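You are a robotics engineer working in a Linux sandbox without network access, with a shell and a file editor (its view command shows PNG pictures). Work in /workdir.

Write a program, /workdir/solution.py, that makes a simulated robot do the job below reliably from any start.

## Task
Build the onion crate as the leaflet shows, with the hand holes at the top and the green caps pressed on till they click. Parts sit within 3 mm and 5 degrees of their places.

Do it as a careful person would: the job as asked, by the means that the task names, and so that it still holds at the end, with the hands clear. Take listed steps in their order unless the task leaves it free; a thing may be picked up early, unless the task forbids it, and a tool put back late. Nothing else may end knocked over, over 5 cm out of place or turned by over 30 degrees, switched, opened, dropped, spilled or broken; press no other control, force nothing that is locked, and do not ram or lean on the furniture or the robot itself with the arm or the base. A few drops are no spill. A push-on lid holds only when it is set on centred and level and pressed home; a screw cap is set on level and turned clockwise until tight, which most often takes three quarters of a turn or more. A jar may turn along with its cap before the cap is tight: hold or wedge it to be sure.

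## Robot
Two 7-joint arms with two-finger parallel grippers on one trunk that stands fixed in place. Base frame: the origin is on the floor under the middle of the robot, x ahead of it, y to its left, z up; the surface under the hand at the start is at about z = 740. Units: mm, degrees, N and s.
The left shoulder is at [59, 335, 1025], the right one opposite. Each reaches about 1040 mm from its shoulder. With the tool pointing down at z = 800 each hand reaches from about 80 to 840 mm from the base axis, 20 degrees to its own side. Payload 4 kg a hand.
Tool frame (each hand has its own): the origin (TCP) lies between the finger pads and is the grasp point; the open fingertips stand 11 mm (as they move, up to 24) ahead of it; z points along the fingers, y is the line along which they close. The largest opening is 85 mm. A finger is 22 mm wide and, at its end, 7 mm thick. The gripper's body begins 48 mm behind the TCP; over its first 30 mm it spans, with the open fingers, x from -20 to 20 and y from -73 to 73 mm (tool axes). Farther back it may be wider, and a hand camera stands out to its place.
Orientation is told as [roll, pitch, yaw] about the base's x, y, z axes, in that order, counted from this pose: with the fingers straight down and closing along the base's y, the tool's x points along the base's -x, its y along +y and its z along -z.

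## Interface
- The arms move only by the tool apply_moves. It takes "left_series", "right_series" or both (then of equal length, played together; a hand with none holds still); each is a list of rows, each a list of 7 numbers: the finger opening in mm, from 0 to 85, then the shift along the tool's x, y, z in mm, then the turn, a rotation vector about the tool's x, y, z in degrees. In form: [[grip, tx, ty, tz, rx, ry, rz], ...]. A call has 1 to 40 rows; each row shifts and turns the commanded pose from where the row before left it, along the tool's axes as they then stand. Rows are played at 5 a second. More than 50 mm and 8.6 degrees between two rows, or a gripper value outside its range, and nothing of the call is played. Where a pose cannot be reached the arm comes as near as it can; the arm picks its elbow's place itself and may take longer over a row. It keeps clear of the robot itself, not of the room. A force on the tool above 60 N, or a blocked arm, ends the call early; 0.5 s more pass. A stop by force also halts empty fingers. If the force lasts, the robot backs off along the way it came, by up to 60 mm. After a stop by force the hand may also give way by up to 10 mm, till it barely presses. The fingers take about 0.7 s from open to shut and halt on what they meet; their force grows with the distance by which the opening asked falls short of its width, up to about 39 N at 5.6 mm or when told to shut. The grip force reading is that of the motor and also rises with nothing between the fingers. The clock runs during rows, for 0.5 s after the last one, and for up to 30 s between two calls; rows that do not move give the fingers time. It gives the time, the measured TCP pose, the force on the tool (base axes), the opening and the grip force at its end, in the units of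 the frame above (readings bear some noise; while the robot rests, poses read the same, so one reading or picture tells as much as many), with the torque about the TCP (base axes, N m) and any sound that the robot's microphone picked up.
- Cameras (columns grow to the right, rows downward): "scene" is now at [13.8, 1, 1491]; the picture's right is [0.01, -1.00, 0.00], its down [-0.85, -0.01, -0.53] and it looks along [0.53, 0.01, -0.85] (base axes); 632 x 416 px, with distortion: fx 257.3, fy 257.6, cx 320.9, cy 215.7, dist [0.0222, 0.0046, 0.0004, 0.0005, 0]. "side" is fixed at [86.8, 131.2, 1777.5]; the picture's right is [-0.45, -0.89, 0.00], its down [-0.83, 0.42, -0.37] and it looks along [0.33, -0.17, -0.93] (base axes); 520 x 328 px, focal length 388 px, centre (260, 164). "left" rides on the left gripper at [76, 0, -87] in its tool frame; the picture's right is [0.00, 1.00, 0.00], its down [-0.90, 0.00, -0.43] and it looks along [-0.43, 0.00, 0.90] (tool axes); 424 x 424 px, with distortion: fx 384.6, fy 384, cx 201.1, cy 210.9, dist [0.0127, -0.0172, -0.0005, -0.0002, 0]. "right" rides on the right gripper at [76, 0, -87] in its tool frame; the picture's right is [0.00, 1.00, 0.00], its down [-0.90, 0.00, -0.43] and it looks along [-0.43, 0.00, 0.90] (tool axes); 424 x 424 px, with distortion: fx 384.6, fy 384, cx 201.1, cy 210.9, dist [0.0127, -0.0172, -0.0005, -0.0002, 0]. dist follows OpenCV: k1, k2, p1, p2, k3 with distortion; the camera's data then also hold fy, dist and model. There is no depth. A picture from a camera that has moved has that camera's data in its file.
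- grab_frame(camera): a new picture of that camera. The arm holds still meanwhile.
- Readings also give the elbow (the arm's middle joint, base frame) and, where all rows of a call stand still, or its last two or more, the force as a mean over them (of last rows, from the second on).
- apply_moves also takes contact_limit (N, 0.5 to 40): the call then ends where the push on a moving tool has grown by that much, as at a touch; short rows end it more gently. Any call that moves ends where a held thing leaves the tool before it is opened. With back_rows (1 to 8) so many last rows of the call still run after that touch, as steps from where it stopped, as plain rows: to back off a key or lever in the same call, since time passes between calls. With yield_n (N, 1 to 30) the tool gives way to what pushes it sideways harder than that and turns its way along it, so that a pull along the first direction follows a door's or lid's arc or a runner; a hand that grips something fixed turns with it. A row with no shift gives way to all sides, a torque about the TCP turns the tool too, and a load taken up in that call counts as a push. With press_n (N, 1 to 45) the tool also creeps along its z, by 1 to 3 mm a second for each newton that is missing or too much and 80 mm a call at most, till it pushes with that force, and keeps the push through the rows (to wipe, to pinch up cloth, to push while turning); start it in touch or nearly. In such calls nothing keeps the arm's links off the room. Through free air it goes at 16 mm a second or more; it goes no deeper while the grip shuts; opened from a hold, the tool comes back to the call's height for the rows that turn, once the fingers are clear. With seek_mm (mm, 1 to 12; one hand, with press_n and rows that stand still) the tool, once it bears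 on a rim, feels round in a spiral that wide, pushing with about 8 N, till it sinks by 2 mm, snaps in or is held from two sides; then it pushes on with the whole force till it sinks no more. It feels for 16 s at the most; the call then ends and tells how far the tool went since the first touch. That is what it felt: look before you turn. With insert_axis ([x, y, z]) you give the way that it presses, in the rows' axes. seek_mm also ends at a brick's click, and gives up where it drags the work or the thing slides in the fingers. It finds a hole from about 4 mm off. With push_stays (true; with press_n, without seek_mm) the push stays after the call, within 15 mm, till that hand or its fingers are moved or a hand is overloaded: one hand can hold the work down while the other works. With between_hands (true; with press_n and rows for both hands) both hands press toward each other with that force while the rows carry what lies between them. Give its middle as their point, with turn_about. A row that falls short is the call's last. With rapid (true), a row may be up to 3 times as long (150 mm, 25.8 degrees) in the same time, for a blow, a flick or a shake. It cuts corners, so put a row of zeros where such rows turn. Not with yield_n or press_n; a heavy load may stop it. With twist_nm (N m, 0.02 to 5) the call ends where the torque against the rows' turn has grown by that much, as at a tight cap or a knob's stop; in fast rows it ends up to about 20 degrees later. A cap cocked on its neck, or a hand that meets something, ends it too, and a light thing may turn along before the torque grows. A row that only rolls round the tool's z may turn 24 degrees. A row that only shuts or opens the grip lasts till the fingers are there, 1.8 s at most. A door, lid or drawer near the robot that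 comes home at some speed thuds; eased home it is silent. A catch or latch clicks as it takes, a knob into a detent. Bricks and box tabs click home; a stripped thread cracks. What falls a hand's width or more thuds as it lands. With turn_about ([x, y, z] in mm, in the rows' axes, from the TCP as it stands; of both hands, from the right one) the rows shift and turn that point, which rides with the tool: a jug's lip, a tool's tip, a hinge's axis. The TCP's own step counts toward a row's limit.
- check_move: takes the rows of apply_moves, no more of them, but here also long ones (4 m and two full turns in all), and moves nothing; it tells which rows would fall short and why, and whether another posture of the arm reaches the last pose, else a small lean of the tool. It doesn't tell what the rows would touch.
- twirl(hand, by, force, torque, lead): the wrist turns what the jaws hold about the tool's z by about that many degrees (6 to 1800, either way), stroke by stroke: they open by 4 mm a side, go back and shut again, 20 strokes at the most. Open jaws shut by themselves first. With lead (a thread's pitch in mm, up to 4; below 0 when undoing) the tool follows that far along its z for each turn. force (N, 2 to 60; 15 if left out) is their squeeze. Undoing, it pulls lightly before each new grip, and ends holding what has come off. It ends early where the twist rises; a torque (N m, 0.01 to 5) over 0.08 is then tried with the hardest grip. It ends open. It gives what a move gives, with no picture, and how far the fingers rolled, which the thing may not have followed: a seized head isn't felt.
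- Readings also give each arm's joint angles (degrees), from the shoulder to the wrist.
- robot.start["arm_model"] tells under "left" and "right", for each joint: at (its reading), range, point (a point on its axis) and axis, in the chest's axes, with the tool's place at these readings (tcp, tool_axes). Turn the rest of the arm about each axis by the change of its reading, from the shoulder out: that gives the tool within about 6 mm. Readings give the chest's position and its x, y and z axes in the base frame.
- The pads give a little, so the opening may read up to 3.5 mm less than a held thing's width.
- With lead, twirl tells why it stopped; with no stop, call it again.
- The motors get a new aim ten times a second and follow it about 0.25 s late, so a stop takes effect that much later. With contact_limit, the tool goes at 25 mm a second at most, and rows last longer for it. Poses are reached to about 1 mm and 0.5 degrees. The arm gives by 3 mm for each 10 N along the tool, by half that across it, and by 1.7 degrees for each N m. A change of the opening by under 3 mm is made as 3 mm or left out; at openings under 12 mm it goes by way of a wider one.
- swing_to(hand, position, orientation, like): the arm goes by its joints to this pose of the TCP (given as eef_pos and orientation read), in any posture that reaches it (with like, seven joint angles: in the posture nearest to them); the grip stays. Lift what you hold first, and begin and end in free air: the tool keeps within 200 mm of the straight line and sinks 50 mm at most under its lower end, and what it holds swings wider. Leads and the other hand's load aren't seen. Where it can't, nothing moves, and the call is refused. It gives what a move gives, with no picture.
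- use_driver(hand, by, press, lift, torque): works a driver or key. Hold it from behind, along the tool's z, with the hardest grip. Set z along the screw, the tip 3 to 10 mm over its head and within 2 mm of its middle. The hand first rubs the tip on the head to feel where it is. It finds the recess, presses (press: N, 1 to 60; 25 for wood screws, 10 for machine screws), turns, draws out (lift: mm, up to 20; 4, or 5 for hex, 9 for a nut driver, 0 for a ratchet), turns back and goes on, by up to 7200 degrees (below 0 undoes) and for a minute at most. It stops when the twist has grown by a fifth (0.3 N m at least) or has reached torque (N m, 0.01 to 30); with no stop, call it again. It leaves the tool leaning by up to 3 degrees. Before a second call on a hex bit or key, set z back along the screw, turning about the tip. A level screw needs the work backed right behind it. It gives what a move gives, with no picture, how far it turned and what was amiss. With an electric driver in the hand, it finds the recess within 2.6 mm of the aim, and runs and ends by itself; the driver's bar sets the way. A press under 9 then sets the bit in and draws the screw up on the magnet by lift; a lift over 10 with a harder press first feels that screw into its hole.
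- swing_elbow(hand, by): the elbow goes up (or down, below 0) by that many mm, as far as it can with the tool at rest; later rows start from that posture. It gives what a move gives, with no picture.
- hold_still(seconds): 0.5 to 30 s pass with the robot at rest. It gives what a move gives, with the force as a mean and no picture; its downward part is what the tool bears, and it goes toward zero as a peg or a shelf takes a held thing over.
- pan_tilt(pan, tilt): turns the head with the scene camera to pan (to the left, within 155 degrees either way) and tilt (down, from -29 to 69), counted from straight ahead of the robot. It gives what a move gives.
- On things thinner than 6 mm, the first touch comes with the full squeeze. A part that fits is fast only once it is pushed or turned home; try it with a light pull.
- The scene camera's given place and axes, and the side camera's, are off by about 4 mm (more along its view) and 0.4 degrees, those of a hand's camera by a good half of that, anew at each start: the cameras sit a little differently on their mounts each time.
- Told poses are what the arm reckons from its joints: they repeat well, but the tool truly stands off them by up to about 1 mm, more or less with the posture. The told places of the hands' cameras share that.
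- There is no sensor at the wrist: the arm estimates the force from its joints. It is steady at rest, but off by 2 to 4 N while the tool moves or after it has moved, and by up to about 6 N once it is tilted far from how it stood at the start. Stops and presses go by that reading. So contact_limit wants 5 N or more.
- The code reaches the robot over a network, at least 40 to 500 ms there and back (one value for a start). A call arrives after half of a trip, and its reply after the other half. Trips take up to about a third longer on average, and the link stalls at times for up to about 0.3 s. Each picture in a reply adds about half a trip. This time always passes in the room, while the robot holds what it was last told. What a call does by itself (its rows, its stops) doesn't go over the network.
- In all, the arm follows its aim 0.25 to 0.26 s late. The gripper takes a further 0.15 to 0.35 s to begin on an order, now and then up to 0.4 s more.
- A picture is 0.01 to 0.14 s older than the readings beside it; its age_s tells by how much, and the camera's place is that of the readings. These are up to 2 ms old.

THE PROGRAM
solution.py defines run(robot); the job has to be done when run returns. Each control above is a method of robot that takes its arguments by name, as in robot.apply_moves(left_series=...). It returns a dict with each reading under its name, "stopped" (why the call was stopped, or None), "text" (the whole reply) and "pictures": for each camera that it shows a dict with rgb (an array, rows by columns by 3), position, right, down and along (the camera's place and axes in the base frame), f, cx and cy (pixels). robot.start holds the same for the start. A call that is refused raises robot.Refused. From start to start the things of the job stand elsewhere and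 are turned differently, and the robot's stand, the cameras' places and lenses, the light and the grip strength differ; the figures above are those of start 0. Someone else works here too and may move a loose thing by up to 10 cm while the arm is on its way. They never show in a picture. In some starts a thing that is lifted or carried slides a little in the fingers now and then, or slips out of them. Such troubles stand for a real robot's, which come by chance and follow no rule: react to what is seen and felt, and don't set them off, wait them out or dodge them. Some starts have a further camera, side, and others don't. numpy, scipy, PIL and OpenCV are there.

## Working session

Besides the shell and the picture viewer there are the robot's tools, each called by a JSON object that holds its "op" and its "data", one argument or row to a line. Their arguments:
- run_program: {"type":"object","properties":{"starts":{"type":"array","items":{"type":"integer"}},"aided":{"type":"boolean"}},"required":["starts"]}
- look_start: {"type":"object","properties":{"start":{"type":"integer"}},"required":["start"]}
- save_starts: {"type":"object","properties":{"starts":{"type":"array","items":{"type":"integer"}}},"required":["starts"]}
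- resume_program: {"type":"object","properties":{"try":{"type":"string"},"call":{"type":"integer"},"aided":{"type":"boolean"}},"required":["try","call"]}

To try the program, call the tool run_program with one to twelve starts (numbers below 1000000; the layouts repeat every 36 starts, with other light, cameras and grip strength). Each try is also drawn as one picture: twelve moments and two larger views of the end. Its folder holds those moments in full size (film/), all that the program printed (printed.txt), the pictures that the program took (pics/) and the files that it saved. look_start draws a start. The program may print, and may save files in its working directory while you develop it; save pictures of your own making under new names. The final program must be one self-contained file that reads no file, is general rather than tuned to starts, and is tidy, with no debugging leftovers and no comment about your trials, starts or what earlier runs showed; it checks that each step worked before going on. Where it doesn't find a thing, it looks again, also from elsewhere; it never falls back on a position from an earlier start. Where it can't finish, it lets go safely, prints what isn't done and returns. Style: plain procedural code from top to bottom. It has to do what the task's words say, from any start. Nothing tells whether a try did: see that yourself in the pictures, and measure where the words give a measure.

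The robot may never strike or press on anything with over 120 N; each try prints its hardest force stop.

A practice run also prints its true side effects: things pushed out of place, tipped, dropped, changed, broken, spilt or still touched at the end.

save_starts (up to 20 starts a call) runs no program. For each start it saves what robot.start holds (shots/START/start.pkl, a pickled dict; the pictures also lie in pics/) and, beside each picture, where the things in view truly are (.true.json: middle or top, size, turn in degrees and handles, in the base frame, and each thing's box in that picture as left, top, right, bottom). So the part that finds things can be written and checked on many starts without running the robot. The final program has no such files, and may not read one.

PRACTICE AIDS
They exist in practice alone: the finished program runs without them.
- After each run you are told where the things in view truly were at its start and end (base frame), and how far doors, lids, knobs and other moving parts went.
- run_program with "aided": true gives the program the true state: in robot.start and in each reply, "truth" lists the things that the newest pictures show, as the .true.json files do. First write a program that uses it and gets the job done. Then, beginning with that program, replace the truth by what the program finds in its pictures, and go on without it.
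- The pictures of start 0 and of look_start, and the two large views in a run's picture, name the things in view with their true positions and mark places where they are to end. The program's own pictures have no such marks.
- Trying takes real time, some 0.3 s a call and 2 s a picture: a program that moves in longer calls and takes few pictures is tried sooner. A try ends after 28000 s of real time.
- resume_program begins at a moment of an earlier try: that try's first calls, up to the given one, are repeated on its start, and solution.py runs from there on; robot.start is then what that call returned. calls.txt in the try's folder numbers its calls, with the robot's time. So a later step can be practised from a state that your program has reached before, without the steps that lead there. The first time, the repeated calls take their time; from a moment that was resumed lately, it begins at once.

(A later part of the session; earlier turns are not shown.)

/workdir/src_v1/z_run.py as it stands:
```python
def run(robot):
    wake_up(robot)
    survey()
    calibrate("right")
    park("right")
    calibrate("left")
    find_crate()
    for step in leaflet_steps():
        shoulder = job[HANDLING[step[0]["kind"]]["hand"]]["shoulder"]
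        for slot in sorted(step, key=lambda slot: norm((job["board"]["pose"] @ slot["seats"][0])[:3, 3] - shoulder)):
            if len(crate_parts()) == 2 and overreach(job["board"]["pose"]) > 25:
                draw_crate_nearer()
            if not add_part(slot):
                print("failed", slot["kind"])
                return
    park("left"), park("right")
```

```bash
cd /workdir; cat src/c_find.py src/d_move.py
```

```text
# ---------------------------------------------------------------- finding things by colour

def colour_maps(view):
    """How much each pixel looks like wood, the pale table, a dark mat or a green cap."""
    if "colours" not in view:
        height, width = view["image"].shape[:2]
        pixels = np.stack(np.meshgrid(np.arange(0, width, 6), np.arange(0, height, 6)), -1).reshape(-1, 2)
        places = at_height(view, pixels, TABLE)
        ahead = (places[:, 0] > 150) & (places[:, 0] < 900) & (np.abs(places[:, 1]) < 600)
        colours = lookup(view["image"], pixels[ahead] if ahead.sum() > 200 else pixels)
        white = np.median(colours[colours[:, 2] >= np.percentile(colours[:, 2], 75)], axis=0)
        red, green, blue = np.moveaxis(view["image"] / white, 2, 0)
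        wood = np.clip(((red - blue) / (red + blue + 0.1) - 0.05) / 0.08, 0, 1)
        bright = np.clip(((red + green + blue) / 3 - 0.5) / 0.2, 0, 1)
        view["colours"] = {"wood": wood, "pale": (1 - wood) * bright, "dark": (1 - wood) * (1 - bright),
                           "green": (green - np.maximum(red, blue)) / (green + 0.08)}
    return view["colours"]


def ring(box, margin, spacing=30.0):
    """Points round the top of a box, that far outside its edge."""
    x0, x1, y0, y1, _, z = box
    outline = rectangle((x0 + x1) / 2, (y0 + y1) / 2, (x1 - x0) / 2 + margin, (y1 - y0) / 2 + margin, z)
    return along_edges(outline, spacing, 5.0)[0]


def colour_marks(kind):
    """Points in a thing's frame, and the colour that is to be seen at them."""
    box = SHAPES[kind]["boxes"][0]
    if kind == "leaflet":
        pictures = [(9, 79, -152, -49, 0), (25, 72, 66, 140, 0)]
        upright = LEAFLET_LEAN @ frame(turn=(0, -90, 0))
        return [(colour, apply(upright, np.vstack([ring((*p[:4], 0, 0), margin, 15.0) for p in pictures])))
                for colour, margin in (("wood", -9), ("pale", 18))]
    if kind == "board":
        return [("wood", np.vstack([ring(box, -7), ring(box, -50)])), ("pale", ring(box, 14))]
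    wood = [apply(pose, SHAPES[name]["middle"] + along) for name, pose in LAID_OUT[kind]
            for along in np.outer((-0.7, 0, 0.7), np.eye(3)[2 if name == "post" else 0])
            * np.ptp(SHAPES[name]["wire"], axis=0) / 2]
    return [("dark", ring(box, -7)), ("pale", ring(box, 12)), ("wood", np.array(wood))]


def find_by_colour(view, kind, z, low, high):
    """The level pose, between two corners (x, y, yaw), at which a thing's colours match best."""
    maps, marks = colour_maps(view), colour_marks(kind)
    for step in (np.array([14.0, 14.0, 9.0]), np.array([3.0, 3.0, 1.5])):
        xs, ys, yaws = (np.arange(a, b + s / 2, s) for a, b, s in zip(low, high, step))
        places = np.array([(x, y, z) for x in xs for y in ys], np.float32)
        blurred = {colour: cv2.GaussianBlur(maps[colour], (0, 0), step[0] / 9) for colour, _ in marks}
        scores = np.array([np.mean([lookup(blurred[colour], project(view, places[:, None] + apply(
            level(0, 0, 0, yaw), points))).mean(1) for colour, points in marks], axis=0) for yaw in yaws])
        turn, place = np.nonzero(scores >= scores.max() - (0.02 if step[0] < 5 else 0))
        best = np.c_[places[place, :2], yaws[turn]].mean(0)
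        low, high = best - 1.3 * step, best + 1.3 * step
    return level(best[0], best[1], z, best[2]), scores.max()


def greenness(view):
    return np.clip(colour_maps(view)["green"] / 0.12, 0, 1).astype(np.float32)


def green_spots(view):
    """About where the caps lie that a picture shows."""
    grid = np.moveaxis(np.mgrid[120:950:2.5, -700:700:2.5, MAT + 11:MAT + 12][..., 0], 0, -1)
    pixels = project(view, grid)
    green = cv2.GaussianBlur(lookup(greenness(view), pixels) * in_picture(view, pixels, 1), (0, 0), 2.6)
    spots = []
    for spot in grid[(green > 0.42) & (green == cv2.dilate(green, np.ones((11, 11))))]:
        x, y, _ = apply(inv(job["leaflet"]["pose"]), spot)
        if (x < 0 or abs(y) > 330) and all(norm(spot - other) > 15 for other in spots):
            spots.append(spot)
    return spots


def greenest_point(views, near, others):
    """The middle of a cap about this point, at any height, that isn't one of the others; or None."""
    grid = np.mgrid[-70:71:2.5, -70:71:2.5, TABLE + 11.5:TABLE + 150:2.5].reshape(3, -1).T + near * (1, 1, 0)
    for other in others:
        grid = grid[norm(grid - other, axis=1) > 20]
    score = np.zeros(len(grid))
    for view in views:
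        radius = 12 * view["lens"][0, 0] / norm(near - view["pose"][:3, 3])
        pixels = project(view, grid)
        green = greenness(view)
        for other in others:
            size = 14 * view["lens"][0, 0] / norm(other - view["pose"][:3, 3])
            cv2.circle(green, np.clip(project(view, other), -999, 999).astype(int), int(size), 0, -1)
        score += lookup(cv2.GaussianBlur(green, (0, 0), 0.55 * radius), pixels) * in_picture(view, pixels)
    best = np.argmax(score - norm(grid - near, axis=1) / 120)
    log("   green", grid[best] - near, score[best])  #DEV
    return grid[best] if score[best] > 1.1 else None


def cap_pose(middle, axis):
    """The pose of a cap with this middle and axis; its y axis is level."""
    pose = level(*middle, np.degrees(np.arctan2(axis[1], axis[0]))) @ frame(turn=(0, angle_between(axis, UP), 0))
    return pose @ frame(-SHAPES["cap"]["middle"])


def cap_axis(views, middle):
    """Which way a cap's top points: away from its dark hole, or up if no picture shows the hole."""
    count = np.arange(900) + 0.5
    z, angle = 1 - count / 450, count * np.pi * (3 - np.sqrt(5))
    ways = np.c_[np.sqrt(1 - z * z) * np.cos(angle), np.sqrt(1 - z * z) * np.sin(angle), z]
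    u = unit(np.cross(ways, UP))
    spokes = np.stack([np.cos(a) * u + np.sin(a) * np.cross(ways, u) for a in np.arange(10) * np.pi / 5], 1)
    mouths = middle + 11.5 * ways[:, None]
    score = np.zeros(len(ways))
    for view in views:
        sight = unit(view["pose"][:3, 3] - middle)
        inside, round_it = (project(view, mouths + radius * spokes) for radius in (2.0, 6.3))
        hole, face = (lookup(view["image"][..., 1], pixels) for pixels in (inside, round_it))
        darkness = np.clip(1 - hole.mean(1) / (np.sort(face, axis=1)[:, 2] + 0.01), 0, 1)
        in_sight = (ways @ sight > 0.3) & unhidden(view, mouths[:, 0]) & (lookup(greenness(view), round_it).mean(1) > 0.7)
        score += darkness ** 2 * in_sight
    log("   hole", np.sqrt(score.max()), ways[score.argmax()])  #DEV
    return -unit((score[:, None] * ways)[score > 0.8 * score.max()].sum(0)) if score.max() > 0.3 ** 2 else UP


# ---------------------------------------------------------------- moving

OTHER = {"left": "right", "right": "left"}
SIDE = {"left": 1, "right": -1}
SAFE_HEIGHT = TABLE + 168
HOME_JOINTS = {"left": [-13, 31, -50, 81, 24, 79, 90], "right": [2, 21, -38, 83, 13, 80, 90]}

job = {}


class Setback(Exception):
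    """A step has not worked and must be started afresh."""


def tool_pose(position, yaw=0.0, lean=(0, 0)):
    """A tool pose that points down, leant about its level axes and then turned by yaw."""
    pose = level(*position, yaw) @ frame(turn=(*lean, 0))
    pose[:3, :3] = pose[:3, :3] @ FINGERS_DOWN
    return pose


def yaw_and_lean(pose):
    x, y, z, w = Rotation.from_matrix(pose[:3, :3] @ FINGERS_DOWN).as_quat()
    yaw = np.degrees(2 * np.arctan2(z, w))
    rest = level(0, 0, 0, -yaw)[:3, :3] @ pose[:3, :3] @ FINGERS_DOWN
    return yaw, Rotation.from_matrix(rest).as_rotvec(degrees=True)[:2]


def measured(hand):
    pose = frame(job["now"][hand + "_eef_pos"])
    pose[:3, :3] = Rotation.from_euler("xyz", job["now"][hand + "_orientation"], degrees=True).as_matrix() @ FINGERS_DOWN
    return pose


def opening(hand):
    return job["now"][hand + "_finger_gap"]


def posture(hand, pose):
    """The arm's wrist and elbow for a tool pose, its last joint's angle, and how near its limits it is."""
    shoulder = job[hand]["shoulder"]
    wrist = pose[:3, 3] - 310 * pose[:3, 2]
    span = norm(wrist - shoulder)
    way = (wrist - shoulder) / span
    along = min((421 ** 2 - 314 ** 2 + span ** 2) / (2 * span), 421)
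    outward = unit(np.array([-way[1], way[0], 0]))
    raised = UP / norm(way[:2]) - way * way[2] / norm(way[:2])
    elbow = shoulder + along * way + np.sqrt(421 ** 2 - along ** 2) * (0.97 * raised + 0.24 * SIDE[hand] * outward)
    forearm = unit(wrist - elbow) @ pose[:3, :3]
    pitch, roll = np.degrees(np.arccos(forearm[2])), np.degrees(np.arctan2(forearm[1], forearm[0]))
    over = np.array([(span - 680) / 45, (280 - span) / 33, (pitch - 98) / 16, (35 - pitch) / 20, (abs(roll) - 135) / 25])
    return {"wrist": wrist, "elbow": elbow, "roll": roll, "strain": max(over.max(), 0)}


def arms_apart(hand, pose, other_pose):
    """About how much room there is between the two arms with their tools at these poses."""
    arms = []
    for name, tool in ((hand, pose), (OTHER[hand], other_pose)):
        arm = posture(name, tool)
        arms.append(np.vstack([apply(tool, [(0, 0, -20), (55, 0, -100), (0, 0, -90), (10, 0, -200)]),
                               np.linspace(arm["wrist"], arm["elbow"], 5)]))
    return norm(arms[0][:, None] - arms[1], axis=2).min() - 130


def load_points(kind, in_hand):
    """The corners of a held part in the tool frame, with room for it to slide a little."""
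    return apply(in_hand, box_corners(SHAPES[kind]["bounds"])) + (0, 0, 12)


def underside(hand):
    """Points in the tool frame that tell how low the hand and what it holds reach."""
    points = box_corners(hand_boxes(opening(hand)))
    part = job[hand]["holds"]
    if part is None:
        return points
    return np.vstack([points, load_points(part["kind"], job[hand]["in hand"])])


def raised(pose, points):
    """The pose, lifted as far as needed to keep these points above everything on the table."""
    return shifted(pose, UP * max(SAFE_HEIGHT - apply(pose, points)[:, 2].min(), 0))


def over_the_top(hand, start, goal, points):
    """Poses from start to goal at a safe height, turning the way round that the wrist allows."""
    a, b = raised(start, points), raised(goal, points)
    (yaw_a, lean_a), (yaw_b, lean_b) = yaw_and_lean(a), yaw_and_lean(b)
    short = wrap(yaw_b - yaw_a)
    paths = []
    for turn in (short, short - np.copysign(360, short)):
        count = int(max(norm(b[:3, 3] - a[:3, 3]) / 45, np.hypot(turn, norm(lean_b - lean_a)) / 8)) + 1
        paths.append([raised(tool_pose(a[:3, 3] + t * (b[:3, 3] - a[:3, 3]), yaw_a + t * turn,
                                       lean_a + t * (lean_b - lean_a)), points) for t in np.linspace(0, 1, count + 1)])
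    jumps = [np.abs(np.diff([posture(hand, pose)["roll"] for pose in path])).max() > 180 for path in paths]
    return paths[int(jumps[0] and not jumps[1])]


def rows_through(start, poses, grip, stride=48.0, turn=8.4):
    """Rows that lead from a pose through the given ones in straight lines."""
    rows = []
    for pose in poses:
        step = step_of(inv(start) @ pose)
        count = int(np.ceil(max(norm(step[:3]) / stride, norm(step[3:]) / turn) - 1e-3))
        for k in range(count):
            shift = frame(turn=-step[3:] * k / count)[:3, :3] @ step[:3] / count
            rows.append([float(v) for v in (grip, *shift, *step[3:] / count)])
        start = pose if count else start
    return rows


def can_reach(hand, poses):
    """Whether the arm can pass through these poses from where it is."""
    rows = rows_through(job[hand]["aim"], poses, job[hand]["grip"], 1000, 90)
    reply = job["robot"].check_move(**{hand + "_series": rows}) if rows else {}
    if reply.get(hand + " hand would fall short"): log("   check", hand, len(rows), reply.get(hand + " hand would fall short")[:110])  #DEV
    return not reply.get(hand + " hand would fall short")


def is_astray(hand, distance, angle):
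    off = step_of(inv(job[hand]["aim"]) @ measured(hand))
    return norm(off[:3]) > distance or norm(off[3:]) > angle


def is_holding(hand):
    return abs(opening(hand) - job[hand]["width"] + 0.5) < 3


def move(hand, poses, stride=48.0, rest=0, **options):
    """Move through poses and then rest for some rows. Returns whether the hand got there."""
    state = job[hand]
    rows = rows_through(state["aim"], poses, state["grip"], stride) + [[float(state["grip"])] + [0.0] * 6] * rest
    for first in range(0, len(rows), 40):
        trail = list(itertools.accumulate(np.array(rows[first:first + 40])[:, 1:], stepped, initial=state["aim"]))
        reply = job["now"] = job["robot"].apply_moves(**{hand + "_series": rows[first:first + 40]}, **options)
        job["heard"] += str(reply.get("heard", ""))
        note_reply(hand)  #DEV
        arrived = not reply["stopped"] and not any("out of reach" in key for key in reply)
        touched = options and reply["stopped"] and "measured" not in reply["stopped"]
        state["aim"] = trail[-1] if arrived else point_on_line(trail, measured(hand)) if touched else measured(hand)
        if not options and is_astray(hand, 5, 2):
            job["now"] = job["robot"].hold_still(seconds=0.8)
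            if is_astray(hand, 5, 2):
                log("   resync", hand, step_of(inv(state["aim"]) @ measured(hand)))  #DEV
                state["aim"], arrived = measured(hand), arrived and not is_astray(hand, 14, 5)
        if state["holds"] is not None and not is_holding(hand):
            raise Setback(f"the {state['holds']['kind']} slipped from the fingers")
        if not arrived:
            return False
    return True


def point_on_line(trail, pose):
    """The pose on the line of a straight trail that is nearest to the given one."""
    nearest = min(trail, key=lambda other: norm((other - pose)[:3, 3]))
    way = unit((trail[-1] - trail[0])[:3, 3])
    return shifted(nearest, way * (way @ (pose - nearest)[:3, 3]))


def set_grip(hand, grip):
    job[hand]["grip"] = grip
    return move(hand, [], rest=4)


def move_by(hand, shift, **options):
    return move(hand, [shifted(job[hand]["aim"], shift)], **options)


def rise(hand):
    """Straight up, till the hand and what it holds are above everything on the table."""
    return move(hand, [raised(job[hand]["aim"], underside(hand))], rest=2)


def park(hand):
    """Out to the hand's own side, clear of the scene camera's view and of the other arm."""
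    position, yaw = [400.0, SIDE[hand] * 520.0, TABLE + 340], SIDE[hand] * 90
    arrived = move(hand, over_the_top(hand, job[hand]["aim"], tool_pose(position, yaw), underside(hand)))
    if not arrived or np.abs(np.subtract(job["now"][hand + "_joint angles"], job[hand]["home"])).max() > 50:
        swing_home(hand)


def swing_home(hand):
    """By the joints to the place at the side, in the posture from which the wrist turns freely."""
    position, yaw = [400.0, SIDE[hand] * 520.0, TABLE + 340], SIDE[hand] * 90
    move_by(hand, UP * max(position[2] - job[hand]["aim"][2, 3], 0))
    job["now"] = job["robot"].swing_to(hand=hand, position=position, orientation=[0, 0, yaw], like=HOME_JOINTS[hand])
    job[hand].update(aim=tool_pose(position, yaw), home=job["now"][hand + "_joint angles"])
    log("   home", hand, job["now"][hand + "_joint angles"])  #DEV


def travel(hand, goal, rest=0):
    """To a pose, over the top of everything; if the arm sticks on the way, anew from the side."""
    for last_try in (False, True):
        if move(hand, over_the_top(hand, job[hand]["aim"], goal, underside(hand)) + [goal], rest=rest):
            return True
        if not last_try:
            park(hand)
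    return False


def clearance(pose, grip, things, enough=10.0):
    """How near the hand at a pose comes to the table and to these things, up to a distance that is enough."""
    boxes, back = hand_boxes(grip), inv(pose)
    corners = box_corners(boxes)
    low, high = corners.min(0) - enough, corners.max(0) + enough
    room = min(apply(pose, corners)[:, 2].min() - TABLE, enough)
    for thing in things:
        form, place = SHAPES[thing["kind"]], back @ thing["pose"]
        outline = apply(place, form["outline"])
        if room > 0 and (outline.max(0) > low).all() and (outline.min(0) < high).all():
            wire = apply(place, form["wire"])
            room = min(room, distance_to_boxes(wire[((wire > low) & (wire < high)).all(1)], boxes),
                       distance_to_boxes((corners - place[:3, 3]) @ place[:3, :3], form["boxes"]))
    return room


def is_inside(part, things, depth):
    """Whether a part reaches deeper than this into one of these things, above the mats."""
    wire = apply(part["pose"], SHAPES[part["kind"]]["wire"])
    wire = wire[wire[:, 2] > MAT - depth]
    return any(distance_to_boxes(apply(inv(thing["pose"]), wire), SHAPES[thing["kind"]]["boxes"] + (depth, -depth) * 3) == 0
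               for thing in things)


# ---------------------------------------------------------------- looking

def look(camera):
    """A new picture. A hand's picture also tells where its tool, and so what it holds, truly is."""
    reply = job["robot"].grab_frame(camera=camera)
    job["truth"] = reply.get("truth", [])  #DEV
    picture = reply["pictures"][camera]
    view = make_view(camera, picture, job[camera]["correction"] if camera in OTHER else np.eye(4), job["things"], [])
    for hand in OTHER:
        boxes = hand_boxes(opening(hand))
        if hand == camera:
            view["tool"] = view["told"] @ inv(CAMERA_ON_TOOL)
            view["hands"].append((view["tool"], boxes[:10]))
        else:
            view["hands"].append((measured(hand), boxes))
    return view


def aimed_at(target, distance, yaw, lean):
    """The tool pose that puts the target in the middle of its camera's picture."""
    camera = tool_pose((0, 0, 0), yaw, lean) @ CAMERA_ON_TOOL
    return tool_pose(target - distance * camera[:3, 2] - camera[:3, 3], yaw, lean)


def go_to_view(hand, target, distance, misfit, others=None):
    """Bring a hand's camera to a good place to see a target from; misfit rates a line of sight."""
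    others = [job[OTHER[hand]]["aim"]] if others is None else others
    points = underside(hand)
    here = posture(hand, job[hand]["aim"])["roll"]
    camera = job[hand]["aim"] @ CAMERA_ON_TOOL
    sight = target - camera[:3, 3]
    choices = []
    if angle_between(sight, camera[:3, 2]) < 11 and norm(sight) > distance - 50:
        choices.append((misfit(unit(sight)) + abs(norm(sight) - distance) / 100, job[hand]["aim"]))
    for yaw, lean_x, lean_y in itertools.product(range(0, 360, 15), (-36, -18, 0, 18, 36), (-45, -30, -15, 0, 15, 30)):
        nearest = aimed_at(target, distance, yaw, (lean_x, lean_y))
        sight = (nearest @ CAMERA_ON_TOOL)[:3, 2]
        cost = misfit(sight) + np.hypot(lean_x, lean_y) / 100
        for farther in (0, 70, 140):
            pose = shifted(nearest, -farther * sight)
            arm = posture(hand, pose)
            if arm["strain"] < 0.8 and apply(pose, points)[:, 2].min() > SAFE_HEIGHT - 2:
                effort = 2 * arm["strain"] ** 2 + abs(arm["roll"] - here) / 400 + norm((pose - job[hand]["aim"])[:3, 3]) / 1000
                choices.append((cost + farther / 100 + effort, pose))
    for last_try in (False, True):
        clear = (pose for _, pose in sorted(choices, key=lambda choice: choice[0])
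                 if min(arms_apart(hand, pose, other) for other in others) > 50
                 and clearance(pose, 85, [job["leaflet"]], 31) > 30)
        for pose in itertools.islice(clear, 6):
            if can_reach(hand, thinned(over_the_top(hand, job[hand]["aim"], pose, points))):
                return travel(hand, pose, rest=2)
        if not last_try:
            park(hand)
    return False


def views_round(target, distance, slant):
    """Pictures of a place from four sides, taken by the nearer hand at this slant from straight down."""
    hand = "left" if target[1] > 0 else "right"
    park(OTHER[hand])
    job[hand]["grip"] = 85
    ahead = np.degrees(np.arctan2(*(target - job[hand]["shoulder"])[1::-1]))
    views = []
    for side in (45, 135, 225, 315)[::1 if posture(hand, job[hand]["aim"])["roll"] < 0 else -1]:
        wanted = (level(0, 0, 0, ahead + side) @ frame(turn=(0, -slant, 0)))[:3, :3] @ -UP

        def misfit(sight):
            eye = {"pose": frame(target - distance * sight), "hands": [], "parts": crate_parts() + [job["leaflet"]]}
            off = angle_between(sight, wanted)
            return (off / 20) ** 2 + (4 if off > 60 or not unhidden(eye, target[None])[0] else 0)

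        if go_to_view(hand, target, distance, misfit):
            views.append(look(hand))
            log("   view", hand, side, int(angle_between(views[-1]["pose"][:3, 2], wanted)), int(posture(hand, job[hand]["aim"])["roll"]))  #DEV
    return views


def thinned(path):
    return path[:-1:4] + path[-1:]
```

```bash
cd /workdir; cat src/e_job.py src/f_take.py
```

```text
# ---------------------------------------------------------------- getting to know the table

def resting(part, across=3.0, turn=2.0):
    """A body for a part that stands on something: it can only have shifted and turned level."""
    return body([part], frame(middle_of(part)), (across, across, 0.02, 0.15, 0.15, turn))


def wake_up(robot):
    """Note where the arms are, and bring both into a known posture at the sides."""
    start = robot.start
    job.clear()
    job.update(robot=robot, now=start, things=[], lost=[], heard="")
    chest = from_axes(start["chest position"], start["chest axes"])
    for hand in OTHER:
        job[hand] = {"aim": measured(hand), "grip": 85, "holds": None, "correction": np.eye(4),
                     "shoulder": apply(chest, start["arm_model"][hand]["point"][1])}
    for hand in OTHER:
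        swing_home(hand)


def survey(pan, tilt):
    """Find the board, the two mats with their parts, the leaflet and the caps in a scene picture."""
    job["now"] = job["robot"].pan_tilt(pan=pan, tilt=tilt)
    job.update(things=[], lost=[])
    view = look("scene")
    for kind, z, low, high in (("board", TABLE + 18, (250, -350, -90), (820, 350, 81)),
                               ("left mat", MAT, (150, 0, -27), (620, 620, 27)),
                               ("right mat", MAT, (230, -620, -27), (700, 0, 27))):
        pose, score = find_by_colour(view, kind, z, low, high)
        log(kind, step_of(pose), score)  #DEV
        if score < 0.6:
            raise Setback(f"the {kind} was not found")
        job[kind] = new_part(kind, pose)
        job[kind]["parts"] = [new_part(name, pose @ place) for name, place in LAID_OUT.get(kind, [])]
        job["things"] += [job[kind]] + job[kind]["parts"]
    x, y = job["board"]["pose"][:2, 3]
    pose, _ = find_by_colour(view, "leaflet", TABLE, (x + 60, y - 250, -27), (x + 350, y + 250, 27))
    job["leaflet"] = new_part("leaflet", pose @ LEAFLET_LEAN)
    job["things"].append(job["leaflet"])
    note_caps(view)


def loose(kind):
    return [thing for thing in job["things"] if thing["kind"] == kind and not thing.get("placed")]


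def crate_parts():
    return [job["board"]] + [thing for thing in job["things"] if thing.get("placed")]


def forget(part):
    job["things"][:] = others_than(part)


def others_than(part):
    return [thing for thing in job["things"] if thing is not part]


def lose(part):
    """A loose part is no longer where it was thought to be."""
    if part["kind"] == "cap":
        part["seen"] = False
    elif not part.get("placed") and not is_among(part, job["lost"]):
        forget(part)
        job["lost"].append(part)


def note_caps(view):
    """Add the caps that a picture shows and that aren't known yet."""
    for spot in green_spots(view):
        known = [middle_of(cap) for cap in job["things"] if cap["kind"] == "cap"]
        if all(norm(np.cross(middle - spot, unit(spot - view["pose"][:3, 3]))) > 20 for middle in known):
            job["things"].append(new_part("cap", cap_pose(spot, UP)))


def calibrate(hand):
    """Look at the hand's own mat from several sides, to place its parts and the camera on its mount."""
    park(OTHER[hand])
    mat = job[hand + " mat"]
    target = np.mean([middle_of(part) for part in mat["parts"]], axis=0)
    together = body([mat] + mat["parts"], frame(target), (15, 15, 0, 0, 0, 3))
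    mount = body([], None, (2.5, 2.5, 3.5, 0.3, 0.3, 0.3))
    for roll, aside in ((120, 0), (85, 50), (20, -60), (-50, 60), (-125, -50)):
        poses = [aimed_at(target, 310, yaw, (0, 0)) @ frame((0, aside, 0)) for yaw in range(0, 360, 5)]
        pose = min(poses, key=lambda p: abs(posture(hand, p)["roll"] + SIDE[hand] * roll))
        if posture(hand, pose)["strain"] > 1 or not travel(hand, raised(pose, underside(hand)), rest=3):
            continue
        view = look(hand)
        mount["members"].append(view), mount["start"].append(view["told"])
        move_body(mount, mount["step"])
        if len(mount["members"]) == 1:
            search([view], together, (22, 22, 0, 0, 0, 3), 5.0)
            search([view], together, (4, 4, 0, 0, 0, 1), 2.0)
        fit(mount["members"], [together, mount], reaches=(7, 5, 3.5, 2.5))
        log(hand, roll, job["now"][hand + "_joint angles"], mount["step"], together["step"], np.array([p["found"] for p in mat["parts"]]))  #DEV
    if len(mount["members"]) < 2 or share_found(mat["parts"]) < 0.6:
        raise Setback(f"the parts on the {hand} mat were not found")
    fit(mount["members"], [mount] + [resting(part, 1.0, 1.0) for part in mat["parts"]], reaches=(3.5, 2.5, 2.5))
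    job[hand]["correction"] = frame(mount["step"][:3], mount["step"][3:])
    for part in mat["parts"]:
        part["home"] = part["pose"]
    log(hand, mount["step"], np.array([p["found"] for p in mat["parts"]]))  #DEV
    keep("cal_" + hand, mount["members"])  #DEV


def inspect_cap(cap):
    """Look at a cap from all round, to see where it lies and which way up. It is forgotten if it is gone."""
    views = views_round(middle_of(cap), 300, 42)
    others = [middle_of(thing) for thing in others_than(cap) if thing["kind"] == "cap"]
    middle = greenest_point(views, middle_of(cap), others)
    keep("cap", views)  #DEV
    if middle is None:
        return forget(cap)
    cap.update(pose=cap_pose(middle, UP), seen=True)
    locate(views, [cap], frame(middle), (2, 2, 1.5, 0, 0, 0), (6, 6, 6, 0, 0, 0), 0.85)
    middle = middle_of(cap)
    axis = cap_axis(views, middle)
    if axis[2] < 0.99:
        cap["pose"] = cap_pose(middle, axis)
        fit(views, [body([cap], frame(middle), (1, 1, 1, 5, 5, 5))], reaches=(2.5, 2.5))
        axis = cap["pose"][:3, 2]
        cap["pose"] = cap_pose(middle_of(cap), axis if axis[2] > -0.98 else -UP)
    log("cap", middle_of(cap), "tilt", angle_between(cap["pose"][:3, 2], UP), cap["pose"][:3, 2], cap["found"])  #DEV


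# ---------------------------------------------------------------- choosing a grasp

def grip(axes, width, gap, points, depth, lifts):
    """A way to hold a part: the axes along which the fingers may close, the part's width there, the
    opening that goes round it, the points that they may grip as (cost, x, z), how far the fingertips
    go past such a point, and by how much the grip may be shallower where there is no room."""
    return {"axes": axes, "width": width, "gap": gap, "points": points, "depth": depth, "lifts": lifts}


def either_side(z, *alongs):
    return [((x / 45) ** 2, x, z) for x in sorted({sign * along for along in alongs for sign in (1, -1)})]


GRIPS = {
    "post": [grip([X, Y], 24, 42, [(0, 0, 82), (1.5, 0, 55), (2, 0, 25)], 19.5, (0, 6, 12, 18))],
    "end board": [grip([Y], 7, 26, either_side(78, 0, 12, 24, 36, 46), 20, (0, 8, 16, 24)),
                  grip([Z], 66, 73, either_side(33, 0, 8), 2.2, (0, 1, 2)),
                  grip([Z], 16, 23, either_side(94, 0, 8), 2.2, (0, 1, 2))],
    "slat": [grip([Y], 7, 18, either_side(16, 0, 15, 30, 50), 12, (0, 4, 8, 12)),
             grip([Z], 27, 37, either_side(17, 0, 25, 52), 2.2, (0, 1, 2))],
    "rail": [grip([Y], 26, 34, either_side(5, 0, 20, 50, 75), 9, (0, 2, 4, 6, 8)),
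             grip([Z], 10, 24, either_side(5, 0, 40, 75), 11, (0, 4, 8))],
    "cap": [grip([level(0, 0, 0, a)[:3, 0] for a in range(0, 180, 30)], 24, 36, [(0, 0, 11.5)], 8, (0, 2, 4, 6)),
            grip([Z, unit(Y + Z), unit(Y - Z)], 25, 38, [(2, 0, 11.5)], 8, (0, 2, 4, 6))],
}
USUAL_HAND = {"post": "right", "end board": "right", "slat": "left", "rail": "left", "cap": "right"}


def between_fingers(y):
    """The way up that passes between fingers which close along y."""
    return unit(UP - y * y[2])


def grasps_of(part):
    """Tool poses for gripping a part as it lies, each with a cost for leaning and being off its middle.
    A leaning finger's corner goes no deeper than an upright finger's tip."""
    for how in GRIPS[part["kind"]]:
        for axis, sign in itertools.product(how["axes"], (1, -1)):
            y = sign * part["pose"][:3, :3] @ axis
            up = between_fingers(y)
            leans = range(-60, 61, 5 if part["kind"] == "cap" and part["pose"][2, 2] < 0.9 else 10)
            for lean, (cost, x, z) in itertools.product(leans if abs(y[2]) < 0.6 else (), how["points"]):
                corner = how["depth"] * np.cos(np.radians(lean)) + 11 * np.sin(np.radians(abs(lean)))
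                point = apply(part["pose"], (x, 0, z)) + up * max(corner - max(how["depth"], 10 * (how["depth"] > 5)), 0)
                tool = from_axes(point, [np.cross(up, y), y, -up]) @ frame(turn=(0, lean, 0))
                yield cost + (lean / 30) ** 2 + 10 * abs(y[2]), how, tool @ frame(Z * (how["depth"] - fingertip(how["width"])))


def reach_strain(hand, pose, points):
    return max(posture(hand, tool)["strain"] for tool in (pose, raised(pose, points)))


def ways_to_carry(hand, parts, goals, count=6):
    """The best ways to take one of these parts to a goal, within reach and touching nothing.

    goals(part, grasp) lists where a part may go when it is held so, as (cost, pose).
    """
    choices = []
    for part in parts:
        for cost, how, pick in grasps_of(part):
            grasp = inv(part["pose"]) @ pick
            points = np.vstack([box_corners(hand_boxes(how["gap"])), load_points(part["kind"], inv(grasp))])
            strain = reach_strain(hand, pick, points)
            for extra, goal in goals(part, grasp) if strain < 1 else ():
                put = goal @ grasp
                put_strain = reach_strain(hand, put, points) if put[2, 2] < -0.3 else 1
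                if put_strain < 1:
                    choices.append({"cost": cost + extra + 2 * (strain ** 2 + put_strain ** 2), "part": part,
                                    "how": how, "pick": pick, "goal": goal, "points": points})
    ways = []
    for way in sorted(choices, key=lambda way: way["cost"])[:600]:
        if len(ways) >= count and way["cost"] > ways[count - 1]["cost"]:
            break
        if find_room(way):
            ways = sorted(ways + [way], key=lambda way: way["cost"])
    return ways[:count]


def find_room(way):
    """Settle on the deepest grip at which the hand touches nothing, neither taking nor putting."""
    part, how = way["part"], way["how"]
    for lift in how["lifts"]:
        pick = shifted(way["pick"], lift * between_fingers(way["pick"][:3, 1]))
        grasp = inv(part["pose"]) @ pick
        room = min(clearance(pose @ grasp, gap, others_than(part))
                   for pose in (part["pose"], way["goal"]) for gap in (how["gap"], how["width"]))
        if min(room, clearance(pick, how["gap"], [part])) > 1.2:
            way.update(pick=pick, grasp=grasp, cost=way["cost"] + max(0.5 - room / 10, 0) + lift / 30)
            way["room"] = round(float(room), 1), lift  #DEV
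            return True
    return False


# ---------------------------------------------------------------- taking a part, and letting it go

def steer(hand, tool, wanted, gain=1.0):
    """The pose to ask for, so that the tool, now truly at one pose, comes to the wanted one."""
    return stepped(tool, gain * step_of(inv(tool) @ wanted)) @ inv(tool) @ job[hand]["aim"]


def backed_off(tool, distance):
    return shifted(tool, distance * between_fingers(tool[:3, 1]))


def hover_over(hand, way):
    """Open the hand high over a part; the other hand makes way if need be."""
    hover = raised(backed_off(way["pick"], 50), box_corners(hand_boxes(60)))
    if arms_apart(hand, hover, job[OTHER[hand]]["aim"]) < 80:
        park(OTHER[hand])
    job[hand]["grip"] = 60
    return travel(hand, hover)


def can_carry(hand, way):
    put = way["goal"] @ way["grasp"]
    return can_reach(hand, [way["pick"]] + thinned(over_the_top(hand, way["pick"], put, way["points"])) + [put])


def confirm_place(hand, part, span):
    """See that a part lies where it is thought to, and place it exactly. Returns the tool's true pose."""
    view = look(hand)
    turn = 0 if part["kind"] == "cap" else 1
    before = part["pose"]  #DEV
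    found = locate([view], [part], frame(middle_of(part)), (2, 2, 0.02, 0.1, 0.1, turn),
                   (span, span, 0, 0, 0, 5 * turn), 0.8)
    log("take", part["kind"], step_of(inv(before) @ part["pose"]), "found", found, int(part["shown"]), "lag", step_of(inv(job[hand]["aim"]) @ view["tool"])[:3], truth_near(part["kind"], middle_of(part)))  #DEV
    keep("take_" + part["kind"], [view])  #DEV
    if found < (0.35 if part["kind"] == "cap" else 0.55):
        lose(part)
        raise Setback(f"the {part['kind']} is not where it was")
    return view["tool"]


def grip_part(hand, way):
    """Look at a part from just above it, then go round it and shut the fingers."""
    part, how = way["part"], way["how"]
    job[hand].update(grip=min(how["gap"] + 14, 85), gap=how["gap"], width=how["width"])
    if not move(hand, [backed_off(way["pick"], 45)], rest=3):
        raise Setback(f"the hand did not get to the {part['kind']}")
    tool = confirm_place(hand, part, 8)
    pick = steer(hand, tool, part["pose"] @ way["grasp"])
    job[hand]["grip"] = how["gap"]
    move(hand, [backed_off(pick, 42)], rest=3)
    arrived = move(hand, [pick], contact_limit=10)
    if not arrived and norm((job[hand]["aim"] - pick)[:3, 3]) < 4:
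        arrived = move(hand, [backed_off(job[hand]["aim"], 1)])
    if arrived:
        set_grip(hand, 0)
    log("gripped", arrived, opening(hand), job["now"][hand + "_ft_force"])  #DEV
    if not arrived or not is_holding(hand):
        let_go(hand)
        lose(part)
        raise Setback(f"the fingers did not close on the {part['kind']}")


def note_grip(hand, part, grasp, origin):
    job[hand].update({"holds": part, "as gripped": inv(grasp), "in hand": inv(grasp), "origin": origin})


def take(hand, way):
    """Grip a part and lift it out of its place."""
    grip_part(hand, way)
    note_grip(hand, way["part"], way["grasp"], way["part"]["pose"])
    move_by(hand, UP * 24, stride=8)


def push_down(hand, distance, force):
    """Move down till the push has grown by this force, and tell how far the tool truly went."""
    before = measured(hand)
    arrived = move_by(hand, -UP * distance, stride=5 if force < 10 else 2, rest=1, contact_limit=force)
    log("  push", distance, force, "-" if arrived else "stopped", measured(hand)[:3, 3] - before[:3, 3], job["now"][hand + "_ft_force"])  #DEV
    return before[2, 3] - measured(hand)[2, 3]


def let_go(hand):
    """Open the fingers a little, and go straight up."""
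    job[hand]["holds"] = None
    set_grip(hand, job[hand]["gap"])
    move(hand, [backed_off(job[hand]["aim"], 42)], stride=14)
    job[hand]["grip"] = 60
    rise(hand)


def put_back(hand):
    """Set what is left in the fingers down where it came from; it has to be looked for again."""
    part = job[hand]["holds"]
    part["pose"] = measured(hand) @ job[hand]["in hand"]
    if opening(hand) > 2.5:
        job[hand]["width"] = opening(hand)
        travel(hand, raised(job[hand]["origin"] @ inv(job[hand]["in hand"]), underside(hand)), rest=2)
        part["pose"] = job[hand]["origin"]
        push_down(hand, (job[hand]["aim"] @ job[hand]["in hand"])[2, 3] - part["pose"][2, 3] + 3, 7)
    let_go(hand)
    lose(part)
```

```bash
cd /workdir; cat src/g_put.py src/z_run.py
```

```text
# ---------------------------------------------------------------- putting a part in

def crate_body(across=3.0, turn=1.0):
    return body(crate_parts(), job["board"]["pose"], (across, across, 0, 0, 0, turn))


def watcher_body(view):
    """The two arms don't quite agree on where things are, so the idle hand's picture may shift a little."""
    return body([view], shifted(job["board"]["pose"], UP * 50), (1.5, 1.5, 0.7, 0.15, 0.15, 0.2))


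def seated(seat):
    return job["board"]["pose"] @ seat


def watch(hand, slot, others, aside=0):
    """Bring the idle hand's camera to where it sees a part go in, across the crate's corner."""
    board = job["board"]["pose"]
    target = apply(seated(slot["seats"][0]), SHAPES[slot["kind"]]["middle"]) + UP * slot["entry"] * 0.7

    def misfit(sight):
        x, y, z = sight @ board[:3, :3]
        wanted = {"end board": 30, "slat": 60, "rail": 60}.get(slot["kind"], 45) + aside
        across, down = np.degrees(np.arctan2(abs(y), abs(x))), np.degrees(np.arcsin(-z))
        return ((across - wanted) / 40) ** 2 + ((down - 28) / 25) ** 2 + max(SIDE[hand] * sight[1] + 0.3, 0)

    job[hand]["grip"] = 85
    return go_to_view(hand, target, 340, misfit, others)


def look_at_crate(hand):
    """Pictures from both hands, with the crate placed anew in them; none if it is no longer there."""
    views = [look(hand), look(OTHER[hand])]
    if job[hand]["holds"] is not None:
        job[hand]["holds"]["pose"] = views[0]["tool"] @ job[hand]["in hand"]
    crate, watcher, results = crate_body(), watcher_body(views[1]), []
    for span in (0, 4, 12):
        move_body(crate, np.zeros(6))
        move_body(watcher, np.zeros(6))
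        if span:
            search(views[:1], crate, (span, span, 0, 0, 0, span / 4), 2)
        move_body(watcher, -best_step(views[1:], crate_parts(), watcher["about"], (7, 7, 0, 0, 0, 0), 2))
        fit(views, [crate, watcher], reaches=(3, 2.5, 2.5))
        results.append((share_found(crate_parts()) - span / 300, crate["step"], watcher["step"]))
        if results[-1][0] > 0.82:
            break
    share, crate_step, watcher_step = max(results, key=lambda result: result[0])
    log("  crate", crate_step[[0, 1, 5]], share, len(results), int(job["board"]["shown"]), watcher_step[:3])  #DEV
    if share <= 0.6: keep("nocrate", views)  #DEV
    move_body(crate, crate_step * (share > 0.6))
    move_body(watcher, watcher_step)
    return views if share > 0.6 else []


def locate_in_fingers(hand, views):
    """Find the held part in pictures, the hand's own first; it may have slid or turned between the pads.
    Returns a body for fitting it further."""
    part, tool = job[hand]["holds"], views[0]["tool"]
    y, up = tool[:3, 1], between_fingers(tool[:3, 1])
    about = from_axes(apply(tool, (0, 0, 5)), [np.cross(y, up), y, up])
    is_cap = part["kind"] == "cap"
    spread = (1.5, 0.6, 1.5, 0.05, 0.05, 0.05) if is_cap else (1.5, 0.6, 1.5, 0.2, 1.5, 0.2)
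    slide = step_of(job[hand]["in hand"] @ inv(job[hand]["as gripped"])) * (1, 0, 1, 0, 1, 0)
    part["pose"] = stepped(tool, slide) @ job[hand]["as gripped"]
    locate(views, [part], about, spread, (5, 0, 8, 0, 0, 0) if is_cap else (10, 0, 30, 0, 14, 0))
    return body([part], about, np.array(spread) * (1, 1, 1, 0.5, 1, 0.5))


def locate_over_crate(hand):
    """Measure where the held part is against the crate. Returns the tool's true pose, or None."""
    part, views = job[hand]["holds"], look_at_crate(hand)
    if not views:
        return None
    before = part["pose"]  #DEV
    held = locate_in_fingers(hand, views)
    fit(views, [crate_body(1, 0.3), watcher_body(views[1]), held], reaches=(2.5, 2.5))
    job[hand]["in hand"] = inv(views[0]["tool"]) @ part["pose"]
    log("  held", step_of(inv(held["about"]) @ part["pose"] @ inv(before) @ held["about"]), "f", part["found"], int(part["shown"]), truth_near(part["kind"], middle_of(part)))  #DEV
    keep("held_" + part["kind"], views)  #DEV
    return views[0]["tool"]


def offsets(part, pose):
    """How far the part stands sideways, and how high, at its worst, from where it would be at that pose."""
    form = SHAPES[part["kind"]]
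    points = np.array([(0, 0, 0), form["middle"]]) if part["kind"] == "cap" else box_corners(form["bounds"])
    off = apply(part["pose"], points) - apply(pose, points)
    return norm(off[:, :2], axis=1).max(), off[:, 2].max()


def line_up(hand, slot, seat):
    """Bring the held part just over its seat, correcting by the pictures till it is true."""
    part = job[hand]["holds"]
    for attempt in range(6):
        tool = locate_over_crate(hand)
        if tool is None:
            return False
        wanted = shifted(seated(seat), UP * (slot["entry"] + 4))
        aside, above = offsets(part, wanted)
        log("  off", step_of(inv(wanted) @ part["pose"]), aside)  #DEV
        if above < 8 and aside < 0.55 + 0.2 * attempt:
            return True
        if clearance(seated(seat) @ inv(job[hand]["in hand"]), opening(hand), others_than(part)) <= 0:
            return False
        aim = steer(hand, tool, wanted @ inv(job[hand]["in hand"]), 0.65 if aside < 2 and above < 8 else 1.0)
        move(hand, [shifted(aim, UP * max(job[hand]["aim"][2, 3] - aim[2, 3], 6))], stride=20)
        move(hand, [aim], stride=20, rest=2, contact_limit=12)
    return False


def lower(hand, slot, seat):
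    """Lower the held part, looking again where it may have caught. Returns whether it went in.
    A slat with one end caught would only turn in the fingers, so its first push is a short one."""
    part = job[hand]["holds"]
    is_peg = part["kind"] in ("post", "cap")
    short = offsets(part, seated(seat))[1]
    for most, force in [(14, 8)] * (part["kind"] == "slat") + [(150, 8), (150, 16)]:
        short -= push_down(hand, min(short + force / 3, most), force)
        log("down short", short)  #DEV
        if short < 4:
            return True
        if force > 8 or not is_peg:
            if locate_over_crate(hand) is None:
                return False
            aside, short = offsets(part, seated(seat))
            log("then", aside, short, step_of(inv(seated(seat)) @ part["pose"]))  #DEV
            if short < 4 or short > slot["entry"] - 3 or aside > 4:
                return short < 4 and aside < 4
    return False


def insert(hand, slot, seat):
    """Line the held part up and lower it into its seat, anew if it catches. Returns whether it went in."""
    part, bias = job[hand]["holds"], np.zeros(3)
    for attempt in range(3):
        if not line_up(hand, slot, shifted(seat, bias)):
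            return False
        if lower(hand, slot, seat):
            return True
        drift = apply(inv(job["board"]["pose"]), part["pose"][:3, 3]) - seat[:3, 3]
        bias = np.clip(bias - 0.7 * drift, -1, 1) * (1, 1, 0)
        lowest = apply(part["pose"], SHAPES[part["kind"]]["outline"])[:, 2].min()
        clear = apply(seated(seat), SHAPES[part["kind"]]["outline"])[:, 2].min() + slot["entry"] + 6
        move_by(hand, UP * max(clear - lowest, 4), stride=10)
    return False


def press(hand, force):
    """Push down firmly, then ease off."""
    aim = job[hand]["aim"]
    went = push_down(hand, 0.8 * force, force)
    move(hand, [shifted(aim, UP * (1.5 - went))], stride=5)


def has_clicked():
    return "snap" in job["heard"] or "click" in job["heard"]


def choose_seat(hand, slots):
    """The best of these slots, and its seat, for the held part as it now sits in the fingers."""
    part, choices = job[hand]["holds"], []
    for slot in slots:
        for seat in slot["seats"]:
            put = seated(seat) @ inv(job[hand]["in hand"])
            strain = reach_strain(hand, put, underside(hand))
            if strain < 1 and put[2, 2] < -0.3 and clearance(put, opening(hand), others_than(part)) > 0:
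                choices.append((strain - put[2, 2], slot, seat))
    if not choices:
        raise Setback(f"the {part['kind']} cannot be put in as it sits in the fingers")
    return min(choices, key=lambda choice: choice[0])[1:]


def put_in(hand, slots, slot=None, seat=None):
    """Put the held part into a slot, or else into the best of these. Returns the slot."""
    part = job[hand]["holds"]
    job["heard"] = ""
    for aside in (0, -25, 25, -10):
        if seat is None:
            park(hand)
            find_crate(OTHER[hand])
            slot, seat = choose_seat(hand, slots)
            put = seated(seat) @ inv(job[hand]["in hand"])
            watch(OTHER[hand], slot, [put, raised(put, underside(hand))], aside)
        above = raised(seated(seat) @ inv(job[hand]["in hand"]), underside(hand))
        if travel(hand, above, rest=2) and insert(hand, slot, seat):
            for force in (28, 38) if part["kind"] == "cap" else (14,):
                if not has_clicked() or part["kind"] != "cap":
                    press(hand, force)
            let_go(hand)
            confirm_seated(hand, part, seat)
            return slot
        seat = None
    raise Setback(f"the {part['kind']} would not go in")


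def confirm_seated(hand, part, seat):
    """See that a part that was let go sits home, and press it down if it stands proud."""
    is_cap = part["kind"] == "cap"
    for attempt in range(3):
        part["pose"] = seated(seat)
        views = look_at_crate(hand)
        if not views:
            break
        part["pose"] = seated(seat)
        found = locate(views, [part], part["pose"], (1, 1, 2) + (0.05 if is_cap else 0.7,) * 3, (2, 2, 14, 0, 0, 0), 0.75)
        tell_which_way_round(views, part, 10)
        aside, above = offsets(part, seated(seat))
        log("placed", step_of(inv(seated(seat)) @ part["pose"]), found, aside, above, job["heard"], truth_near(part["kind"], middle_of(part)))  #DEV
        keep("placed_" + part["kind"], views)  #DEV
        if found < (0.35 if is_cap else 0.5) or aside > 6:
            break
        if has_clicked() if is_cap else above < 2.2:
            part.update(placed=True, pose=seated(seat))
            return
        tap_down(hand, part, 40 if is_cap else 22)
    lose(part)
    raise Setback(f"the {part['kind']} is not in its seat")


def touching_poses(hand, point, things):
    """Poses in which the shut fingertips touch a point and none of these things, the easiest first."""
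    poses = [tool_pose(point, yaw, (0, lean)) @ frame((11 * np.sign(lean), 0, -fingertip(0)))
             for yaw in range(0, 360, 30) for lean in range(-45, 46, 15)]
    poses = [pose for pose in poses if posture(hand, pose)["strain"] < 1 and clearance(pose, 0, things) > 0]
    return sorted(poses, key=lambda pose: posture(hand, pose)["strain"] + 10 * pose[2, 2])


def touch(hand, pose):
    """Bring the shut fingertips down on what lies at a pose."""
    job[hand].update(grip=0, gap=0)
    if not travel(hand, shifted(pose, UP * 25), rest=3):
        return False
    move(hand, [steer(hand, look(hand)["tool"], shifted(pose, UP * 20))], rest=2)
    return push_down(hand, 50, 7) < 45


def tap_down(hand, part, force):
    """Press on a part's top with the shut fingertips."""
    top = apply(part["pose"], (0, 0, SHAPES[part["kind"]]["bounds"][:, 5].max()))
    for pose in touching_poses(hand, top, others_than(part))[:3]:
        if touch(hand, pose):
            press(hand, force)
            break
    let_go(hand)


# ---------------------------------------------------------------- the job

def leaflet_steps():
    """The leaflet's steps in order. Each has slots: a kind of part, the poses on the board in which
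    it sits right, and how far above them it enters."""
    def slot(kind, x, y, z, yaws, entry):
        return {"kind": kind, "seats": [level(x, y, z, yaw) for yaw in yaws], "entry": entry}

    steps = [[slot("post", x, y, 0, [180 + 90 * k], TENON) for k, (x, y) in enumerate(CORNERS)],
             [slot("end board", x, 0, 0, (90, 270), POST_HEIGHT) for x in (105, -105)]]
    steps += [[slot("slat", 0, y, z, (0, 180), POST_HEIGHT - z) for y in (65, -65)] for z in (0, 34, 68)]
    steps.append([slot("rail", 0, y, POST_HEIGHT, (0, 180), PIN_HEIGHT) for y in (65, -65)])
    steps.append([slot("cap", x, y, POST_HEIGHT + 10, range(0, 360, 30), PIN_HEIGHT - 10) for x, y in CORNERS])
    return steps


def upright_caps():
    """A cap that stands ready, in a list: it is searched for, and turned over, if need be."""
    for attempt in range(12):
        if not loose("cap"):
            search_for_caps()
        cap = min(loose("cap"), key=lambda cap: (not cap.get("seen"), middle_of(cap)[1]), default=None)
        if cap is None:
            break
        if not cap.get("seen"):
            inspect_cap(cap)
        elif cap["pose"][2, 2] > 0.9:
            return [cap]
        elif not turn_cap(cap):
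            break
    return []


def already_filled(parts, slots):
    """The slot in which one of these parts has come to sit right by itself; or None."""
    for part, slot in itertools.product(parts, slots):
        for seat in slot["seats"]:
            aside, above = offsets(part, seated(seat))
            if aside < 3.5 and above < 2.2:
                part.update(placed=True, pose=seated(seat))
                return slot
    return None


def carry_directly(parts, slots):
    """Take one of these parts and put it into a slot, the nearest if that can be done. Returns the slot."""
    usual = USUAL_HAND[slots[0]["kind"]]
    for hand in (usual, OTHER[usual]):
        for slot in sorted(slots, key=lambda slot: norm(seated(slot["seats"][0])[:3, 3] - job[hand]["shoulder"])):
            for way in ways_to_carry(hand, parts, lambda part, grasp: [(0, seated(seat)) for seat in slot["seats"]]):
                log("WAY", hand, slot["kind"], way["cost"], "room", way["room"], "grasp", way["grasp"][:3, 3], yaw_and_lean(way["grasp"])[1], "rolls", int(posture(hand, way["pick"])["roll"]), int(posture(hand, way["goal"] @ way["grasp"])["roll"]))  #DEV
                put = way["goal"] @ way["grasp"]
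                path = [put] + thinned(over_the_top(hand, way["pick"], put, way["points"]))
                if hover_over(hand, way) and watch(OTHER[hand], slot, path) and can_carry(hand, way):
                    seat = inv(job["board"]["pose"]) @ way["goal"]
                    take(hand, way)
                    return put_in(hand, slots, slot, seat)
    return None


def carry_by_both_hands(parts, slots):
    """Pick a fallen part up as it lies and pass it to the other hand, which puts it in. Returns the slot."""
    usual = USUAL_HAND[slots[0]["kind"]]
    for hand in (OTHER[usual], usual):
        for given in ways_to_carry(hand, parts, leaving_room, 12):
            for taken in ways_to_take_over(OTHER[hand], given, slots)[:3]:
                meeting = meeting_pose(hand, given, taken)
                if meeting is not None:
                    log("PASS", hand, given["cost"], given["room"], given["grasp"][:3, 3], given["how"]["width"], "taker", taken["cost"], taken["room"], taken["grasp"][:3, 3], yaw_and_lean(taken["grasp"])[1])  #DEV
                    park(OTHER[hand])
                    if hover_over(hand, given) and can_carry(hand, dict(given, goal=meeting)):
                        take(hand, given)
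                        hand_over(hand, taken, meeting)
                        return put_in(OTHER[hand], slots)
    return None


def add_part(slots):
    """Fill one of these slots, with a part that has gone astray if there is one. Returns the slot."""
    kind = slots[0]["kind"]
    if len(crate_parts()) > 1 and overreach(job["board"]["pose"]) > 25:
        draw_crate_nearer()
    parts = upright_caps() if kind == "cap" else loose(kind)
    strays = [part for part in parts if part.get("stray")]
    filled = already_filled(strays, slots) or carry_directly(strays, slots) or carry_by_both_hands(strays, slots)
    if filled is None and any(draw_into_the_open(part) for part in strays):
        raise Setback(f"a {kind} had to be drawn into the open")
    in_racks = [part for part in parts if not part.get("stray")]
    filled = filled or carry_directly(in_racks, slots) or carry_by_both_hands(in_racks, slots)
    if filled is None:
        for part in parts if kind == "cap" else strays:
            if kind != "cap" or not turn_cap(part):
                lose(part)
        raise Setback(f"no {kind} could be taken")
    return filled


def empty_hands():
    for hand in OTHER:
        if job[hand]["holds"] is not None:
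            park(OTHER[hand])
            put_back(hand)
    for hand in OTHER:
        park(hand)


def fill_a_slot(slots, afresh):
    """One attempt at a step. After a setback the hands are emptied and everything is found anew."""
    if afresh:
        empty_hands()
        find_crate("left")
        find_lost(slots)
    return add_part(slots)


def get_ready(pan, tilt):
    survey(pan, tilt)
    calibrate("right")
    calibrate("left")
    find_crate("left")
    return True


def persist(action, attempts):
    """Do something with each set of arguments in turn, till it works. Returns its result, or None."""
    for arguments in attempts:
        try:
            return action(*arguments)
        except (Setback, job["robot"].Refused) as setback:
            print("Setback:", setback)
            log("SETBACK", setback)  #DEV
    return None


def run(robot):
    wake_up(robot)
    steps = leaflet_steps()
    ready = persist(get_ready, [(0, 56), (10, 50), (-10, 62)])
    steps = resume(steps)  #DEV
    while ready and steps:
        checkpoint(steps)  #DEV
        filled = persist(fill_a_slot, [(steps[0], attempt > 0) for attempt in range(8)])
        if filled is None:
            break
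        steps[0] = [slot for slot in steps[0] if slot is not filled]
        steps = [slots for slots in steps if slots]
    persist(empty_hands, [()] * 3)
    missing = [f"{len(slots)} x {slots[0]['kind']}" for slots in steps]
    print("Not done: " + ", ".join(missing) if missing else "The crate is built.")
```

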